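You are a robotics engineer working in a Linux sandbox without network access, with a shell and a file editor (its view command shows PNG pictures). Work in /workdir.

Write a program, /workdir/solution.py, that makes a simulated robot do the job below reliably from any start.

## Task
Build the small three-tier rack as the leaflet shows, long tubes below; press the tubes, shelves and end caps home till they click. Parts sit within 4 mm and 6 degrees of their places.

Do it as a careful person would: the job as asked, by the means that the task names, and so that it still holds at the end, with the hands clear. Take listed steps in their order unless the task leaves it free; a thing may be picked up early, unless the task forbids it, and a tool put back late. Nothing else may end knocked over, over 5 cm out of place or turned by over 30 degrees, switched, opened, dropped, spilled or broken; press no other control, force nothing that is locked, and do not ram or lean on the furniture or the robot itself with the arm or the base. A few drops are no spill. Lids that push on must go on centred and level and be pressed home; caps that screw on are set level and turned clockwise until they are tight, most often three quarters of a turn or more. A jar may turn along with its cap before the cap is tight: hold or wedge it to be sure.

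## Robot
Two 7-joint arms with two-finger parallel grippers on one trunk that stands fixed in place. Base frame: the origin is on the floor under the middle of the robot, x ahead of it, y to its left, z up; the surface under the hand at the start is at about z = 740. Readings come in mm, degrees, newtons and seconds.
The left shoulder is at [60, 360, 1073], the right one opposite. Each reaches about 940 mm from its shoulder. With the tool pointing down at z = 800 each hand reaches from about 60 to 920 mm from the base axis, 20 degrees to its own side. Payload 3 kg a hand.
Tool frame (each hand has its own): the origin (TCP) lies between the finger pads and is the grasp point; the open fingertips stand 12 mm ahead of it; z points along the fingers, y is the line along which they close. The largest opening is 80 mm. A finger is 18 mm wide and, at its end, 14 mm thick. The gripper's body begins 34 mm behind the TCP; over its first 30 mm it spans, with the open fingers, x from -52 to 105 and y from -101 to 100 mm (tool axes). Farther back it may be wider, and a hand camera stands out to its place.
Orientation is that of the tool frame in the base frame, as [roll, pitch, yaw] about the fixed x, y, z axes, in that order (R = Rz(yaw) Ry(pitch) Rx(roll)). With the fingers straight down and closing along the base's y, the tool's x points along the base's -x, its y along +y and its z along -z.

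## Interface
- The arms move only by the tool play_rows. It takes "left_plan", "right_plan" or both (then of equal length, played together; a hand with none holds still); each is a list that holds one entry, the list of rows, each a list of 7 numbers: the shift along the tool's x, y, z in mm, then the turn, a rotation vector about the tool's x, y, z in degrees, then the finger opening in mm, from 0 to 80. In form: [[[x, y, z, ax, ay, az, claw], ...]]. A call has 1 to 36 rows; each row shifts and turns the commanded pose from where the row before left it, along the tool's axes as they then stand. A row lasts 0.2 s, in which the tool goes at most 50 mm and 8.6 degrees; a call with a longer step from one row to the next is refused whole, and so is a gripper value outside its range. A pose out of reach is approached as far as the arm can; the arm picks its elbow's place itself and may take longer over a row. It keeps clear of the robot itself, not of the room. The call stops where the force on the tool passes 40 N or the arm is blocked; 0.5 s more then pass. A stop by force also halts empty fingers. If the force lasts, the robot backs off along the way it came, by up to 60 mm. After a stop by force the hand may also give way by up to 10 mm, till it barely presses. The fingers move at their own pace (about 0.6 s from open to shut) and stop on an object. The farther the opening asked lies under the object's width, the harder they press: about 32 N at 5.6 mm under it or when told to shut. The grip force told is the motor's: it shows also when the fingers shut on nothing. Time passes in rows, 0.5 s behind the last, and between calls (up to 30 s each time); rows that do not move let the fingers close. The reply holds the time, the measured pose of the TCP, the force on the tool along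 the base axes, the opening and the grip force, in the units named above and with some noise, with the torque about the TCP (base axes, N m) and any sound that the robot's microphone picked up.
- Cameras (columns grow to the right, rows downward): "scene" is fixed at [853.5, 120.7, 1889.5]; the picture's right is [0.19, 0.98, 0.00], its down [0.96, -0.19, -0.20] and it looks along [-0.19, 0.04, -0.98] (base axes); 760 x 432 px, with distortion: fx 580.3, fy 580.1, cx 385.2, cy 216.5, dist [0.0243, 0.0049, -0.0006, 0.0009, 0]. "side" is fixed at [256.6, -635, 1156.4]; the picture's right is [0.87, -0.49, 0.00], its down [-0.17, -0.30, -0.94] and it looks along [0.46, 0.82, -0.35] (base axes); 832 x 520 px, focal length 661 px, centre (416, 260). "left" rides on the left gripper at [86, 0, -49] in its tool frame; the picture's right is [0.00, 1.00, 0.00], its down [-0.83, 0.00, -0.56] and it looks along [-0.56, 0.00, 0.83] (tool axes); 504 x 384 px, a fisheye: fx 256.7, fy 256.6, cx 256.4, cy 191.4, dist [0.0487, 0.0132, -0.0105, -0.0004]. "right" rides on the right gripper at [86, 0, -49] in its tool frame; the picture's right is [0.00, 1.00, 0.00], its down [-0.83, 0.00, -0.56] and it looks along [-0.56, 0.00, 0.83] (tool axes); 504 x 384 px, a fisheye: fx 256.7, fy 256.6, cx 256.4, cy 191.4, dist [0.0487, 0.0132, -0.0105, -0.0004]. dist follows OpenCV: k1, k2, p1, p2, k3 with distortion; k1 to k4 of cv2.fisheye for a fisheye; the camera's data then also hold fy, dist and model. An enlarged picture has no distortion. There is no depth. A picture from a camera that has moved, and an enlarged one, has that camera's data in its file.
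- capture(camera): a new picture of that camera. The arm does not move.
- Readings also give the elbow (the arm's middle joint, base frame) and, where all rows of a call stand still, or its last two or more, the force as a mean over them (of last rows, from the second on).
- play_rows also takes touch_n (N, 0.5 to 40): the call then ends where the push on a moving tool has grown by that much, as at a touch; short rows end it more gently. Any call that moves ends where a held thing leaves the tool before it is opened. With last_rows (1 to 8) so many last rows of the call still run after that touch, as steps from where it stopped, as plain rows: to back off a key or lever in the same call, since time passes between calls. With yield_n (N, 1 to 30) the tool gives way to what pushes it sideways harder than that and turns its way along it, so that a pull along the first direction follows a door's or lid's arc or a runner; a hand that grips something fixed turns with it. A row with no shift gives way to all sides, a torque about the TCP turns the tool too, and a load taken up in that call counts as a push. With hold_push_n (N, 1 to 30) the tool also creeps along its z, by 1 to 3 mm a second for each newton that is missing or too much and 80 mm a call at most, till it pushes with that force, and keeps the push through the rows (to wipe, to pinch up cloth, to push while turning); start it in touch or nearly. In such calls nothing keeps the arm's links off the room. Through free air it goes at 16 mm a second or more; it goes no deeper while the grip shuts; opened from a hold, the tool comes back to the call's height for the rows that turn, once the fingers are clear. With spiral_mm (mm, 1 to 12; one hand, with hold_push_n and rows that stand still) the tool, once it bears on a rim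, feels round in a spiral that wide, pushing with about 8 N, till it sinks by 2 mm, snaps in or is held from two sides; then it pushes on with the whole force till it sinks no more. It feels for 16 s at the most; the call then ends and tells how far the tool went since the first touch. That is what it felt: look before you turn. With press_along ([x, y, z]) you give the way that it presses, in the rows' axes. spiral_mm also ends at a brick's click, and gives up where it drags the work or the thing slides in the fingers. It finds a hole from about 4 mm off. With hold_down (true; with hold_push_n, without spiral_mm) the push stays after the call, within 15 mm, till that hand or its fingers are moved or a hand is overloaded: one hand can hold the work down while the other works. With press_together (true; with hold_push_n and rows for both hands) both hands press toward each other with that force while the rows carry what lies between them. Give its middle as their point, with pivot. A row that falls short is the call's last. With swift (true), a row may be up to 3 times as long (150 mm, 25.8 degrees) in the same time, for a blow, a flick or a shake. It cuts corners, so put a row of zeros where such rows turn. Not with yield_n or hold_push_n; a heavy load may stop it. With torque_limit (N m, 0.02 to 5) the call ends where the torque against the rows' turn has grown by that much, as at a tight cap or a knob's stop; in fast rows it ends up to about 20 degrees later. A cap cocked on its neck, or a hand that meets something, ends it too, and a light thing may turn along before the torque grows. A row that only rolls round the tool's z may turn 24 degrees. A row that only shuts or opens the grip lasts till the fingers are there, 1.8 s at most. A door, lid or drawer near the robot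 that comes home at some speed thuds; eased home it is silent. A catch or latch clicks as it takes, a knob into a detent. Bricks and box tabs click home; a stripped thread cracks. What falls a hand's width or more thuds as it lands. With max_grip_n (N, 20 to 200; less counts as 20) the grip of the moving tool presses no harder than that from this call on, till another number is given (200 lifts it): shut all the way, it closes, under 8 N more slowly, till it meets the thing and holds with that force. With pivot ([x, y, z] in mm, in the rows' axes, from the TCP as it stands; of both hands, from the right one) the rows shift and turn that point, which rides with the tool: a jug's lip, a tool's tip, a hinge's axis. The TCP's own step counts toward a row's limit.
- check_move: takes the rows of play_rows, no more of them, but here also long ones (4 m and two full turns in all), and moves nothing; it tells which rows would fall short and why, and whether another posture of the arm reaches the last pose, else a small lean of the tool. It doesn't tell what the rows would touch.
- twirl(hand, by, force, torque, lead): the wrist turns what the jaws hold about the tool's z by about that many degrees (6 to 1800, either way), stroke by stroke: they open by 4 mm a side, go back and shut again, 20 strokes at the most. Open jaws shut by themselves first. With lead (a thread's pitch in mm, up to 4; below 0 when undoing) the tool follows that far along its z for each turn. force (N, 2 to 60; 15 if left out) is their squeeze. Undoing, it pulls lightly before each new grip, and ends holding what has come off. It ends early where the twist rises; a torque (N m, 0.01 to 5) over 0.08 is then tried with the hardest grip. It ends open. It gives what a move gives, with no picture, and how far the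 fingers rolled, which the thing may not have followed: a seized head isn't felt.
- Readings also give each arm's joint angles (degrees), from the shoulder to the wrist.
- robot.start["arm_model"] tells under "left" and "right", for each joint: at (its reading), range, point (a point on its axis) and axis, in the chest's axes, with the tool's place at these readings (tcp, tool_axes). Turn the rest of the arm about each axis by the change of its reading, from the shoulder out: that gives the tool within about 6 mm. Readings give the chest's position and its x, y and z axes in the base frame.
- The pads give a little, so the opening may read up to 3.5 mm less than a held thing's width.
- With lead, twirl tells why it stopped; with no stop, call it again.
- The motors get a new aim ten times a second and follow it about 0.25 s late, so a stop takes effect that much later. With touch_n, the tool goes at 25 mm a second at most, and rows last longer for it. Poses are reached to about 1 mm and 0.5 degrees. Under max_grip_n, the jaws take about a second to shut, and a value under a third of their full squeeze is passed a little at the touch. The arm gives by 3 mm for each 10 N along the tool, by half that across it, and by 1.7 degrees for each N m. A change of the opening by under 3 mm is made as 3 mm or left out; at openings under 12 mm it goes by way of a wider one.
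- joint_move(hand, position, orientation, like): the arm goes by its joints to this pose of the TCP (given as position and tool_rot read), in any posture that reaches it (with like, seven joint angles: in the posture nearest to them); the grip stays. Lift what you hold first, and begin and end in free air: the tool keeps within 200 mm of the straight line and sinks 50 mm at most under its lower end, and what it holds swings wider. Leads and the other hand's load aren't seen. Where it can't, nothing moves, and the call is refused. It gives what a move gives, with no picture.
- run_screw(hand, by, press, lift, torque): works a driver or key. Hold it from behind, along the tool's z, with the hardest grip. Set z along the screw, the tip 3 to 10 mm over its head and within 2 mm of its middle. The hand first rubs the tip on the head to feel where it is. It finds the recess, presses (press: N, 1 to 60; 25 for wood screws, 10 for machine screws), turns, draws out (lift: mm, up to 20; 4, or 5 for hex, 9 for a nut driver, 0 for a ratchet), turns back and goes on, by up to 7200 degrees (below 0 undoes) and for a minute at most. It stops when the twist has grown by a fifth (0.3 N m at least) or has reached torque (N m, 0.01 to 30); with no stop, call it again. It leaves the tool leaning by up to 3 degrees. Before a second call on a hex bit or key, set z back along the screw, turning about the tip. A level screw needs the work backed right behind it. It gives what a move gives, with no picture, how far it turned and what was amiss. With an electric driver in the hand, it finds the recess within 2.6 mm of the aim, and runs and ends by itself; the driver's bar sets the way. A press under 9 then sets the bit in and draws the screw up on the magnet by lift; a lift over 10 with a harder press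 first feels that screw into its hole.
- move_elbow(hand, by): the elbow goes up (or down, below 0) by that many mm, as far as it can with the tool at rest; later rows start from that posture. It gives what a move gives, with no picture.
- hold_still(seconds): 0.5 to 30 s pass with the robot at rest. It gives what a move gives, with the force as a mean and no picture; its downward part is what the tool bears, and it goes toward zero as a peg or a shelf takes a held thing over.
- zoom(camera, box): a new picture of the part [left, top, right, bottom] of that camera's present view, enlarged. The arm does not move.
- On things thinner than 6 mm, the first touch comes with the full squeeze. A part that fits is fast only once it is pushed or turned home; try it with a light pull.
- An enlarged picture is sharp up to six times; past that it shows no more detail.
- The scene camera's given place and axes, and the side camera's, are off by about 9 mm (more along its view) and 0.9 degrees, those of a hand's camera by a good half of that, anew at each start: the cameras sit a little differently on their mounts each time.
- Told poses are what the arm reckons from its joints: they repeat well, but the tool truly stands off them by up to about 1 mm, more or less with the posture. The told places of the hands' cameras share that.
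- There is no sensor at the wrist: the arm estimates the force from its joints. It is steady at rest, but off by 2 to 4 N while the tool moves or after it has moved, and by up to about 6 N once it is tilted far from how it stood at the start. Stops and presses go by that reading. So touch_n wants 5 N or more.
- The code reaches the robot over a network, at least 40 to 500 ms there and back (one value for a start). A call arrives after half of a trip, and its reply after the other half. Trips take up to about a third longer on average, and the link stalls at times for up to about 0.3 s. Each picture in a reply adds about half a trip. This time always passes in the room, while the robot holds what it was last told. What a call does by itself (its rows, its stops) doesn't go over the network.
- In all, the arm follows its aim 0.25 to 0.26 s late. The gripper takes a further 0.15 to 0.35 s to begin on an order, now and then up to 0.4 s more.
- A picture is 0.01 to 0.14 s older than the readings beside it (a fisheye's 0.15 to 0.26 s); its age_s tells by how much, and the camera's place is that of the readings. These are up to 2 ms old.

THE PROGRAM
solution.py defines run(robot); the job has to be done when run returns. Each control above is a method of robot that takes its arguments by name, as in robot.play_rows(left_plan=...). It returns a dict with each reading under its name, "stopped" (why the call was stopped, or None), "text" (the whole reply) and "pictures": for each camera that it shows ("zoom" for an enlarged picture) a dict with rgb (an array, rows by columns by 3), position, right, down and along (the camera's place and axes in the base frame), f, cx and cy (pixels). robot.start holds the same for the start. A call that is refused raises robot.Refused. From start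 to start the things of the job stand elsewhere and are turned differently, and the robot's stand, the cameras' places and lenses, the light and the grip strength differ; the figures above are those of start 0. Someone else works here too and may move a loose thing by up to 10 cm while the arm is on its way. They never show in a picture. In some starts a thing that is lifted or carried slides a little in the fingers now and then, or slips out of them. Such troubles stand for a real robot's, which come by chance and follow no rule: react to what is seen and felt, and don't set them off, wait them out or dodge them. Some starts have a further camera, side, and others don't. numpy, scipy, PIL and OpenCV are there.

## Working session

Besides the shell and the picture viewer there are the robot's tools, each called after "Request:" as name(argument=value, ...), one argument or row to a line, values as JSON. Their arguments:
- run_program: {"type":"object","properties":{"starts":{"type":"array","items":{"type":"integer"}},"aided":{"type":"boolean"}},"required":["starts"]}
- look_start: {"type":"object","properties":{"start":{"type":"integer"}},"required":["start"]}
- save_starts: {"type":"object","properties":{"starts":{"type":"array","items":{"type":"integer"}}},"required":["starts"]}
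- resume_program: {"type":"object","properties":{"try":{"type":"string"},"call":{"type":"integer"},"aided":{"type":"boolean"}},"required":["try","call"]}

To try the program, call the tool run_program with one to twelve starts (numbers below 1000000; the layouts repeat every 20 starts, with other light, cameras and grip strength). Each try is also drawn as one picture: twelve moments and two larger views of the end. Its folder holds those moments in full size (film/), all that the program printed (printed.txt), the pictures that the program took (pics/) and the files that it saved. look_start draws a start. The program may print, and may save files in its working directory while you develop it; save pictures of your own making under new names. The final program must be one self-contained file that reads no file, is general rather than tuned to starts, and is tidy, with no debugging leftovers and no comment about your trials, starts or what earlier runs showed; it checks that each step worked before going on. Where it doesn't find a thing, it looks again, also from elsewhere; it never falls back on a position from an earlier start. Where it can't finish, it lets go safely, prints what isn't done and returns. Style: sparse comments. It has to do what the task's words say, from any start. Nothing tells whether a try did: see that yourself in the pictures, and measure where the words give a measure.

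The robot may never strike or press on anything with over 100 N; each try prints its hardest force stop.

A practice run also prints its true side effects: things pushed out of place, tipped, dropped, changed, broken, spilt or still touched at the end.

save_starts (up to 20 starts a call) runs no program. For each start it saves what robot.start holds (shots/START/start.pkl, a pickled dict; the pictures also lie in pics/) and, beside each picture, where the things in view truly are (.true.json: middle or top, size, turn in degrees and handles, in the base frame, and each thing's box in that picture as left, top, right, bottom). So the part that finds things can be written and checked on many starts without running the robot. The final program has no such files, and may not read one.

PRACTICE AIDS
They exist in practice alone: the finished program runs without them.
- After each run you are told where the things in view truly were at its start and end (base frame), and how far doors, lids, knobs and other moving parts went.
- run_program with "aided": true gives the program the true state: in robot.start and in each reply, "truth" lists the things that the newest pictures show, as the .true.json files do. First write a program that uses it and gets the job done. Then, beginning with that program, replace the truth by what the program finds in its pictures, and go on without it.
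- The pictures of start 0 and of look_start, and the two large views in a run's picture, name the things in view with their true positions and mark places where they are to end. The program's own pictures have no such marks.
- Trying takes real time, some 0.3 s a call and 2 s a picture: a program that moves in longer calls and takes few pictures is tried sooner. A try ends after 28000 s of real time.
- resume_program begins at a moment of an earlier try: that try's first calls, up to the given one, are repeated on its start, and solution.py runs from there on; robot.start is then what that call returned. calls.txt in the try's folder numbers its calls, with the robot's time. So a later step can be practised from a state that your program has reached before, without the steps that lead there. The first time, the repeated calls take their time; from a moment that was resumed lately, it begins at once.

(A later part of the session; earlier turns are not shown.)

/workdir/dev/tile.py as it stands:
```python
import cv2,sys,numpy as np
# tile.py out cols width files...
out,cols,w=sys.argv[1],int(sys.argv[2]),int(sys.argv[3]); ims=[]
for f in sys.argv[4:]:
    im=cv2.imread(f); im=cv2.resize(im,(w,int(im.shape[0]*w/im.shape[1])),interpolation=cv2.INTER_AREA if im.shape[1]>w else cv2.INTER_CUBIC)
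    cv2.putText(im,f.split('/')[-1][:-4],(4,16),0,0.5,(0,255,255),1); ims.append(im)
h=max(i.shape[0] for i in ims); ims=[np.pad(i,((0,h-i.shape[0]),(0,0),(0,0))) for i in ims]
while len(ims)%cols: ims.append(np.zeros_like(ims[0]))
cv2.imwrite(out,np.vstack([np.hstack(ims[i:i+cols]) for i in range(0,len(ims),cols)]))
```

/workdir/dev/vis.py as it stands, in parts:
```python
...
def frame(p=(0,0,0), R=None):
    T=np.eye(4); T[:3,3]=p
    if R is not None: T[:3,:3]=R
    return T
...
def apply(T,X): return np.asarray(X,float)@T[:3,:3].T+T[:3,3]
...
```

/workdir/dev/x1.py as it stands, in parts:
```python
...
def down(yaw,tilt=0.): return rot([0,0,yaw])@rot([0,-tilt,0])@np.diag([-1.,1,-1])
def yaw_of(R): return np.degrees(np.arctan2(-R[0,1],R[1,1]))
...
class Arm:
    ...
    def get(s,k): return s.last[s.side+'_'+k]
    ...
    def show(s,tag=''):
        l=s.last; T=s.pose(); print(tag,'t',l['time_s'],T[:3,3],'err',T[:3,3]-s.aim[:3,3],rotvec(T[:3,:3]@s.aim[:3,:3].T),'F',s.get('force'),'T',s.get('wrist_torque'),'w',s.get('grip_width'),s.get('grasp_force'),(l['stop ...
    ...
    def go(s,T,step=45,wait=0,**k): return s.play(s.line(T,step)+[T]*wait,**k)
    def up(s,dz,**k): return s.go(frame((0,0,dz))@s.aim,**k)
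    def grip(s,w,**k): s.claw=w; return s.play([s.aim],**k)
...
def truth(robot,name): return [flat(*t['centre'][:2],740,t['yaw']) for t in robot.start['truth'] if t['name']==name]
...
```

Request:
run_program(
  starts=[15],
  aided=true,
)

```text
start 15: the program ran to its end; ended at 69 s after 66 calls; force stops 0; side effects: none; picture: runs/016_start15/film.png
truly, at the start (base frame, mm): black rack shelf middle [526.0, 177.0, 759.0], turned 100.0 degrees; stiff side panel middle [329.0, -155.0, 766.0], turned -180.0 degrees; stiff side panel middle [407.0, -20.0, 766.0], turned 126.0 degrees; stiff side panel middle [448.0, -144.0, 766.0], turned 114.0 degrees; stiff side panel middle [511.0, -23.0, 766.0], turned -6.0 degrees; long rack tube middle [709.0, -143.0, 807.0], turned -111.0 degrees; long rack tube middle [692.0, -188.0, 807.0], turned -111.0 degrees; long rack tube middle [675.0, -233.0, 807.0], turned -111.0 degrees; long rack tube middle [658.0, -278.0, 807.0], turned -111.0 degrees; blue rack shelf middle [724.0, 464.0, 759.0], turned 89.0 degrees; short rack tube middle [665.0, -126.0, 790.0], turned -111.0 degrees; short rack tube middle [647.0, -171.0, 790.0], turned -111.0 degrees; short rack tube middle [630.0, -216.0, 790.0], turned -111.0 degrees; short rack tube middle [613.0, -260.0, 790.0], turned -111.0 degrees; red rack shelf middle [428.0, 462.0, 759.0], turned -92.0 degrees; end cap middle [394.0, 270.0, 750.0], turned -19.0 degrees
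truly, at the end (base frame, mm): black rack shelf middle [526.0, 177.0, 759.0], turned 100.0 degrees; stiff side panel middle [329.0, -155.0, 766.0], turned -180.0 degrees; stiff side panel middle [407.0, -20.0, 766.0], turned 126.0 degrees; stiff side panel middle [448.0, -144.0, 766.0], turned 114.0 degrees; stiff side panel middle [511.0, -23.0, 766.0], turned -6.0 degrees; long rack tube middle [709.0, -143.0, 807.0], turned -111.0 degrees; long rack tube middle [692.0, -188.0, 807.0], turned -111.0 degrees; long rack tube middle [675.0, -233.0, 807.0], turned -111.0 degrees; long rack tube middle [658.0, -278.0, 807.0], turned -111.0 degrees; blue rack shelf middle [724.0, 464.0, 759.0], turned 89.0 degrees; short rack tube middle [665.0, -126.0, 790.0], turned -111.0 degrees; short rack tube middle [647.0, -171.0, 790.0], turned -111.0 degrees; short rack tube middle [630.0, -216.0, 790.0], turned -111.0 degrees; short rack tube middle [613.0, -260.0, 790.0], turned -111.0 degrees; red rack shelf middle [429.0, 461.0, 759.0], turned -92.0 degrees; end cap middle [477.0, 354.0, 783.0], turned -19.0 degrees
snap'}
depth 4.4 t 33.9 [475.79 354.88 787.35] err [0.44 0.06 4.75] [0.1 0.  0. ] F [-2.5, 1.4, 14.0] T [-0.03, 0.25, 0.14] w 22.8 33.2  
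depth 4.4 t 34.8 [475.79 354.78 787.35] err [ 0.44 -0.04  6.25] [0.1 0.  0. ] F [-3.2, 1.6, 16.8] T [-0.02, 0.28, 0.15] w 22.8 33.1  
depth 4.4 t 35.7 [476.09 354.78 787.35] err [ 0.74 -0.04  7.75] [ 0.1 -0.1  0. ] F [-4.6, 1.8, 22.0] T [-0.01, 0.29, 0.14] w 22.8 32.5  
depth 4.5 t 36.5 [476.69 354.78 787.25] err [ 1.34 -0.04  9.15] [ 0.1 -0.2  0. ] F [-4.5, 2.1, 24.7] T [-0.05, 0.25, 0.1] w 22.8 32.7  
[{'name': 'end cap', 'centre': [477.0, 354.0, 783.0], 'size': [24.0, 24.0, 20.0], 'yaw': -19.0, 'tilt': 0, 'foot_top_z': [773.0, 793.0]}]
cap [394.42 130.06 739.89] 0.44521087408065796
grip t 50.3 [393.83 129.56 755.5 ] err [-0.29 -0.24 -0.64] [-0.06  0.13 -0.06] F [0.0, -0.7, 0.7] T [-0.01, 0.04, 0.14] w 22.7 32.8  
held [-0.65  0.52 15.61] [-0.18 -0.37 15.88] 0.4270407259464264
socket [372.83 358.21 777.16] 0.460501104593277
depth -1.2 t 56.9 [373.03 358.56 794.2 ] err [ 0.22  0.02 -0.2 ] [ 0.  0. -0.] F [0.6, 0.8, -1.0] T [-0.16, -0.02, 0.02] w 22.7 33.1  
depth 0.2 t 57.8 [372.93 358.56 792.8 ] err [ 0.08  0.01 -0.07] [ 0.  0. -0.] F [0.9, 0.7, -0.5] T [-0.18, 0.19, -0.06] w 22.7 33.5  
depth 1.3 t 58.7 [372.73 358.66 791.7 ] err [-0.08  0.08  0.23] [ 0.  0. -0.] F [0.6, 0.4, 0.4] T [-0.18, 0.1, 0.01] w 22.7 33.0  
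depth 2.9 t 59.6 [372.93 358.46 790.1 ] err [ 0.08 -0.08  0.09] [ 0.    0.08 -0.  ] F [0.7, 0.1, 2.0] T [-0.03, 0.14, 0.11] w 22.7 33.0  
depth 3.1 t 60.5 [373.13 358.46 789.9 ] err [ 0.28 -0.08  1.39] [-0.   -0.02 -0.  ] F [0.4, 0.4, 4.5] T [-0.01, 0.16, 0.15] w 22.7 33.0  
depth 4.1 t 61.4 [372.83 358.46 788.9 ] err [-0.02 -0.08  1.89] [ 0.1  -0.02 -0.  ] F [0.6, -0.1, 5.7] T [0.03, 0.21, 0.22] w 22.7 33.3  {'heard': 'snap'}
depth 4.1 t 62.3 [372.83 358.46 788.9 ] err [-0.02 -0.08  3.39] [ 0.1  -0.12 -0.  ] F [-0.7, -0.4, 10.7] T [0.04, 0.24, 0.21] w 22.7 32.7  
depth 4.1 t 63.2 [372.83 358.46 788.9 ] err [-0.02 -0.08  4.89] [ 0.1  -0.12 -0.  ] F [-2.1, 0.1, 16.6] T [0.04, 0.26, 0.21] w 22.7 33.3  
depth 4.1 t 64.1 [372.83 358.36 788.9 ] err [-0.02 -0.18  6.39] [ 0.1  -0.12 -0.  ] F [-3.1, 0.1, 20.2] T [0.02, 0.28, 0.2] w 22.7 32.4  
depth 4.2 t 65.0 [372.93 358.36 788.8 ] err [ 0.08 -0.18  7.79] [ 0.1  -0.12 -0.  ] F [-4.2, 0.2, 25.9] T [-0.03, 0.3, 0.2] w 22.6 32.9  
[{'name': 'end cap', 'centre': [477.0, 354.0, 783.0], 'size': [24.0, 24.0, 20.0], 'yaw': -19.0, 'tilt': 0, 'foot_top_z': [773.0, 793.0]}]
```

```bash
cd /workdir; sed "s/err \[[^]]*\] \[[^]]*\]//; s/stopped in row/row/; s/'stops so far': '[^']*'//" runs/016_start15/printed.txt | cut -c1-350 | head -70; cd runs/016_start15; python3 ../../dev/tile.py ../../v/t1.png 3 500 c0a_o.png c0b_o.png c0c.png c0s.png c0t.png c0u.png
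```

```text
(450, 180, 1130) t 1.6 [ 449.8  180.3 1129.7]  F [1.3, 0.3, 0.5] T [-0.07, 0.09, 0.04] w 40.0 0.2  
       [12.0, -23.5, 11.3, 133.9, 4.7, 69.1, 20.8] [6.0, 354.9, 1395.0]
(354, 270, 1100) t 3.0 [ 354.   269.3 1099.1]  F [0.5, 0.1, 0.8] T [-0.16, -0.04, 0.11] w 40.0 0.1  
       [11.1, -46.5, 5.1, 155.0, 4.0, 71.2, 13.3] [-111.1, 386.2, 1350.0]
(354, 270, 1000) t 4.2 [ 353.9  270.2 1000.9]  F [0.2, 1.2, 0.8] T [-0.19, 0.13, 0.09] w 40.0 0.0  
       [11.3, -40.0, 6.2, 166.0, 5.0, 53.9, 13.1] [-78.8, 379.0, 1367.8]
(354, 270, 900) t 5.5 [353.1 270.4 900.1]  F [1.0, 0.4, 0.4] T [-0.08, 0.37, 0.0] w 40.0 0.1  
       [11.2, -23.0, 7.5, 172.4, 5.8, 30.7, 13.1] [10.1, 359.0, 1396.1]
(354, 270, 830) t 6.7 [354.2 269.9 830.3]  F [-0.9, 0.3, 0.9] T [-0.08, 0.05, 0.14] w 40.0 0.0  
       [9.1, -4.6, 8.9, 172.2, 3.3, 12.4, 14.7] [112.9, 339.2, 1395.0]
(394, 270, 800) t 7.8 [394.1 270.2 799.8]  F [-0.6, 0.1, 1.5] T [-0.03, -0.01, 0.1] w 40.0 0.0  
       [7.2, 7.6, 6.3, 164.4, -5.7, 8.3, 19.1] [180.9, 336.0, 1375.0]
(380, 270, 900) t 9.1 [379.7 269.5 900. ]  F [-0.4, 0.7, 0.3] T [-0.12, -0.06, 0.11] w 40.0 0.1  
       [7.8, -18.2, 9.6, 168.1, 6.0, 29.8, 11.6] [37.0, 348.9, 1398.8]
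(367, 270, 1000) t 10.4 [366.7 270.3 999.8]  F [1.3, 1.3, 0.3] T [-0.26, 0.17, 0.08] w 40.0 0.0  
       [8.8, -37.2, 8.1, 164.4, 6.2, 52.5, 11.5] [-66.1, 368.0, 1373.9]
(354, 270, 1080) t 11.5 [ 354.2  270.4 1080.2]  F [0.4, 1.4, -0.7] T [-0.18, 0.12, 0.02] w 40.0 0.1  
       [9.0, -46.0, 7.2, 157.4, 5.5, 68.3, 11.9] [-109.9, 376.1, 1351.1]
[427.48 461.97 739.13] -92.42040851481401 0.7976043820381165
cap [393.92 269.45 739.84] 0.4036957919597626
grip t 21.6 [393.89 269.34 754.15]  F [0.5, -0.1, -0.2] T [0.07, 0.13, 0.12] w 22.8 33.1  
held [-0.01  0.09 14.31] [ 0.37 -0.44 14.63] 0.40721824765205383
socket [475.07 354.77 777.12] 0.7071332335472107
depth -1.2 t 27.6 [475.49 354.58 792.95]  F [0.9, 0.9, -0.2] T [-0.05, 0.22, 0.23] w 22.8 33.3  
depth 0.2 t 28.5 [475.29 354.68 791.55]  F [1.0, 0.8, 0.1] T [-0.1, 0.21, 0.1] w 22.8 33.4  
depth 1.8 t 29.4 [475.19 354.68 789.95]  F [1.5, 0.6, -0.2] T [-0.11, 0.26, 0.12] w 22.8 33.1  
depth 3.1 t 30.3 [475.39 354.88 788.65]  F [1.4, 0.2, 0.4] T [0.03, 0.28, 0.08] w 22.8 33.4  
depth 3.3 t 31.2 [475.49 354.88 788.45]  F [0.7, 0.5, 4.8] T [-0.01, 0.27, 0.09] w 22.8 33.0  
depth 3.4 t 32.1 [475.69 354.88 788.35]  F [-0.8, 0.6, 8.3] T [0.0, 0.29, 0.1] w 22.8 32.7  
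depth 4.4 t 33.0 [475.69 354.88 787.35]  F [-1.3, 1.3, 9.4] T [-0.03, 0.22, 0.13] w 22.8 32.3  {'heard': 'snap'}
depth 4.4 t 33.9 [475.79 354.88 787.35]  F [-2.5, 1.4, 14.0] T [-0.03, 0.25, 0.14] w 22.8 33.2  
depth 4.4 t 34.8 [475.79 354.78 787.35]  F [-3.2, 1.6, 16.8] T [-0.02, 0.28, 0.15] w 22.8 33.1  
depth 4.4 t 35.7 [476.09 354.78 787.35]  F [-4.6, 1.8, 22.0] T [-0.01, 0.29, 0.14] w 22.8 32.5  
depth 4.5 t 36.5 [476.69 354.78 787.25]  F [-4.5, 2.1, 24.7] T [-0.05, 0.25, 0.1] w 22.8 32.7  
[{'name': 'end cap', 'centre': [477.0, 354.0, 783.0], 'size': [24.0, 24.0, 20.0], 'yaw': -19.0, 'tilt': 0, 'foot_top_z': [773.0, 793.0]}]
cap [394.42 130.06 739.89] 0.44521087408065796
grip t 50.3 [393.83 129.56 755.5 ]  F [0.0, -0.7, 0.7] T [-0.01, 0.04, 0.14] w 22.7 32.8  
held [-0.65  0.52 15.61] [-0.18 -0.37 15.88] 0.4270407259464264
socket [372.83 358.21 777.16] 0.460501104593277
depth -1.2 t 56.9 [373.03 358.56 794.2 ]  F [0.6, 0.8, -1.0] T [-0.16, -0.02, 0.02] w 22.7 33.1  
depth 0.2 t 57.8 [372.93 358.56 792.8 ]  F [0.9, 0.7, -0.5] T [-0.18, 0.19, -0.06] w 22.7 33.5  
depth 1.3 t 58.7 [372.73 358.66 791.7 ]  F [0.6, 0.4, 0.4] T [-0.18, 0.1, 0.01] w 22.7 33.0  
depth 2.9 t 59.6 [372.93 358.46 790.1 ]  F [0.7, 0.1, 2.0] T [-0.03, 0.14, 0.11] w 22.7 33.0  
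depth 3.1 t 60.5 [373.13 358.46 789.9 ]  F [0.4, 0.4, 4.5] T [-0.01, 0.16, 0.15] w 22.7 33.0  
depth 4.1 t 61.4 [372.83 358.46 788.9 ]  F [0.6, -0.1, 5.7] T [0.03, 0.21, 0.22] w 22.7 33.3  {'heard': 'snap'}
depth 4.1 t 62.3 [372.83 358.46 788.9 ]  F [-0.7, -0.4, 10.7] T [0.04, 0.24, 0.21] w 22.7 32.7  
depth 4.1 t 63.2 [372.83 358.46 788.9 ]  F [-2.1, 0.1, 16.6] T [0.04, 0.26, 0.21] w 22.7 33.3  
depth 4.1 t 64.1 [372.83 358.36 788.9 ]  F [-3.1, 0.1, 20.2] T [0.02, 0.28, 0.2] w 22.7 32.4  
depth 4.2 t 65.0 [372.93 358.36 788.8 ]  F [-4.2, 0.2, 25.9] T [-0.03, 0.3, 0.2] w 22.6 32.9  
[{'name': 'end cap', 'centre': [477.0, 354.0, 783.0], 'size': [24.0, 24.0, 20.0], 'yaw': -19.0, 'tilt': 0, 'foot_top_z': [773.0, 793.0]}]
```

View /workdir/v/t1.png

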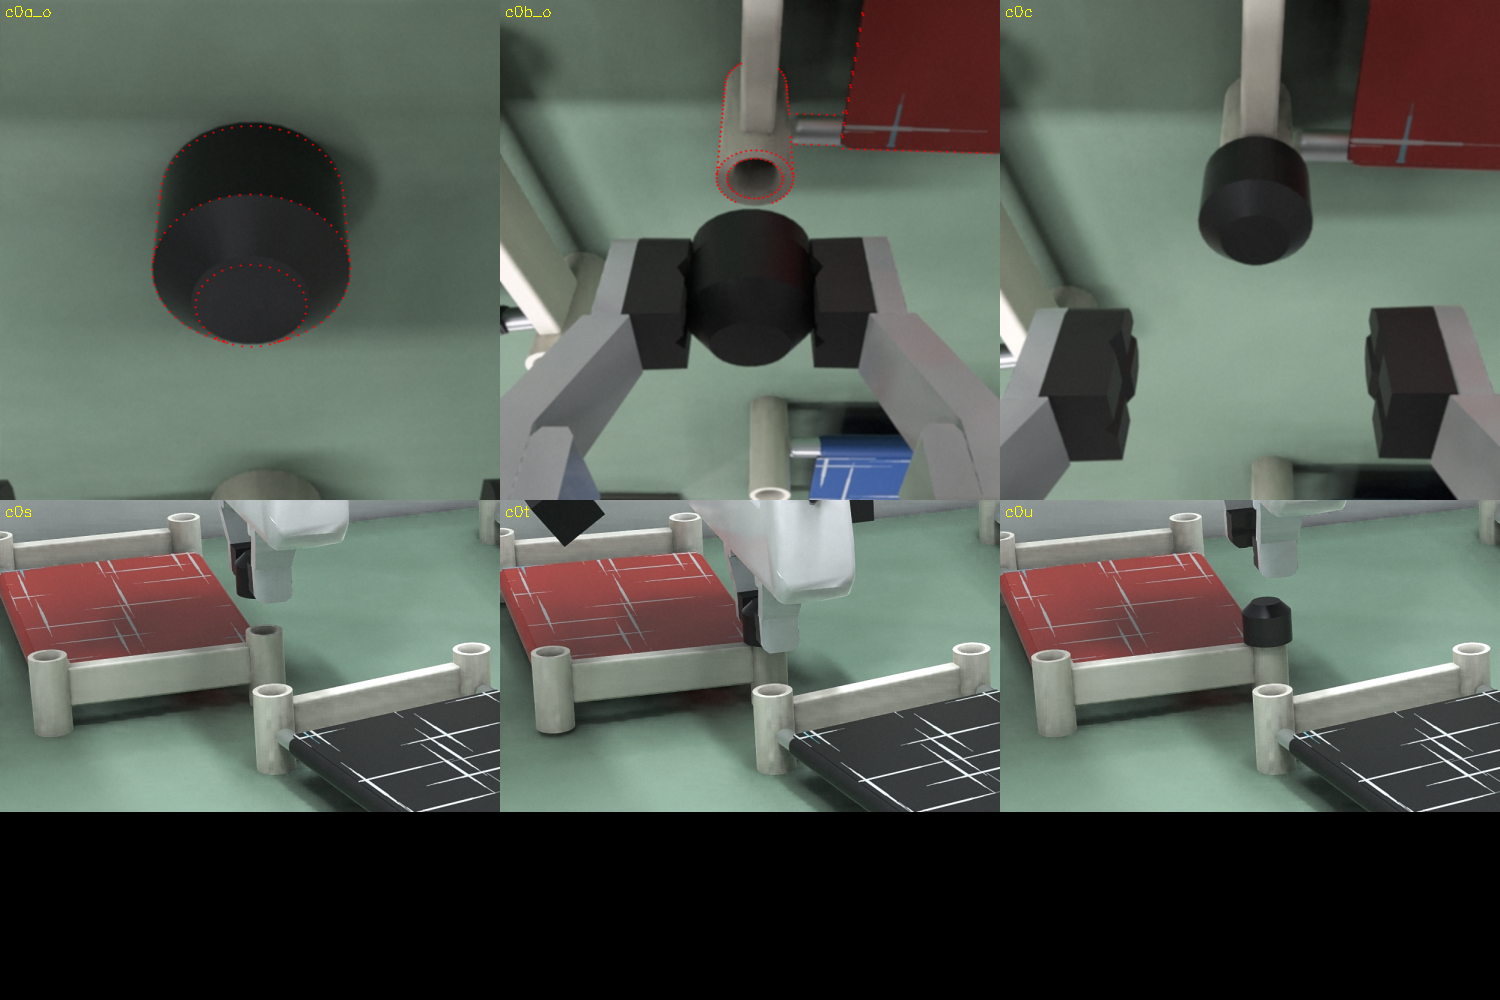

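```bash
cd /workdir; cat > dev/e11.py <<'E'
def run(robot):
    L,a=Arm(robot,'left'),Arm(robot,'right'); out=[]
    def snap(h):
        r=robot.capture(camera=h.side); out.append(dict(side=h.side,pic=r['pictures'][h.side],truth=r.get('truth'),read={k:v for k,v in h.last.items() if k not in('pictures','truth')}))
    L.go(frame((480,370,1080),down(10,-12)),wait=1); a.go(frame((480,-340,1080),down(-5,-12)),wait=1); snap(L); snap(a)
    a.go(frame((660,-170,1060),down(0,-22)),wait=1); snap(a)
    a.go(frame((470,-10,1080),down(0,-12)),wait=1); snap(a)
    a.go(frame((480,-340,1080),down(0,0)))
    L.go(frame((660,330,1060),down(0,-22)),wait=1); snap(L)
    L.go(frame((470,120,1080),down(0,-12)),wait=1); snap(L)
    pickle.dump((robot.start,out),open('survey.pkl','wb'))
    B=truth(robot,'black rack shelf')[0]
    if abs(B[0,3]-634)+abs(B[1,3]-154)<3:
        L.claw=13; T=frame(apply(B,[105,0,24]),down(yaw_of(B)-90)); L.go(frame((0,0,100))@T); L.go(T,step=5,touch_n=6); L.grip(0); L.show('grip'); L.up(80,step=10)
        T=frame(T[:3,3]+[-170,-70,0],down(yaw_of(B)-90+35)); L.go(frame((0,0,80))@T); L.go(T,step=5,touch_n=6); L.grip(13); L.up(200)
E
cat dev/vis.py dev/x1.py dev/e11.py > solution.py
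```

```text
(no output)
```

Request:
run_program(
  starts=[25],
  aided=true,
)

```text
start 25: the program ran to its end; ended at 39 s after 21 calls; force stops 0; side effects: none; picture: runs/017_start25/film.png
truly, at the start (base frame, mm): black rack shelf middle [634.0, 155.0, 759.0], turned 96.0 degrees; stiff side panel middle [563.0, -101.0, 766.0], turned 99.0 degrees; stiff side panel middle [576.0, -207.0, 766.0], turned 99.0 degrees; stiff side panel middle [545.0, -317.0, 766.0], turned -118.0 degrees; stiff side panel middle [530.0, -254.0, 766.0], turned -90.0 degrees; long rack tube middle [775.0, -120.0, 807.0], turned -91.0 degrees; long rack tube middle [775.0, -168.0, 807.0], turned -91.0 degrees; long rack tube middle [774.0, -216.0, 807.0], turned -91.0 degrees; long rack tube middle [774.0, -264.0, 807.0], turned -91.0 degrees; blue rack shelf middle [726.0, 444.0, 759.0], turned 68.0 degrees; short rack tube middle [727.0, -120.0, 790.0], turned -91.0 degrees; short rack tube middle [727.0, -168.0, 790.0], turned -91.0 degrees; short rack tube middle [726.0, -216.0, 790.0], turned -91.0 degrees; short rack tube middle [726.0, -264.0, 790.0], turned -91.0 degrees; red rack shelf middle [539.0, 511.0, 759.0], turned -89.0 degrees; end cap middle [474.0, 343.0, 750.0], turned 68.0 degrees
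truly, at the end (base frame, mm): black rack shelf middle [523.0, 109.0, 762.0], turned 131.0 degrees; stiff side panel middle [563.0, -101.0, 766.0], turned 99.0 degrees; stiff side panel middle [576.0, -207.0, 766.0], turned 99.0 degrees; stiff side panel middle [545.0, -317.0, 766.0], turned -118.0 degrees; stiff side panel middle [530.0, -254.0, 766.0], turned -90.0 degrees; long rack tube middle [775.0, -120.0, 807.0], turned -91.0 degrees; long rack tube middle [775.0, -168.0, 807.0], turned -91.0 degrees; long rack tube middle [774.0, -216.0, 807.0], turned -91.0 degrees; long rack tube middle [774.0, -264.0, 807.0], turned -91.0 degrees; blue rack shelf middle [726.0, 444.0, 759.0], turned 68.0 degrees; short rack tube middle [727.0, -120.0, 790.0], turned -91.0 degrees; short rack tube middle [727.0, -168.0, 790.0], turned -91.0 degrees; short rack tube middle [726.0, -216.0, 790.0], turned -91.0 degrees; short rack tube middle [726.0, -264.0, 790.0], turned -91.0 degrees; red rack shelf middle [539.0, 511.0, 759.0], turned -89.0 degrees; end cap middle [474.0, 343.0, 750.0], turned 68.0 degrees
grip t 26.1 [623.4 258.9 763.7] err [ 0.18 -0.26 -0.13] [-0.06 -0.07 -0.06] F [3.2, 1.2, 2.9] T [0.15, 0.04, 0.08] w 7.5 42.4  
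STOP t 35.4 [454.3 188.8 767.8] err [ 1.28 -0.62  3.8 ] [-0.2   0.23 -0.2 ] F [2.4, 0.6, 1.8] T [0.05, 0.23, 0.03] w 7.8 42.5 stopped in row 17 (left hand): the force on the
```

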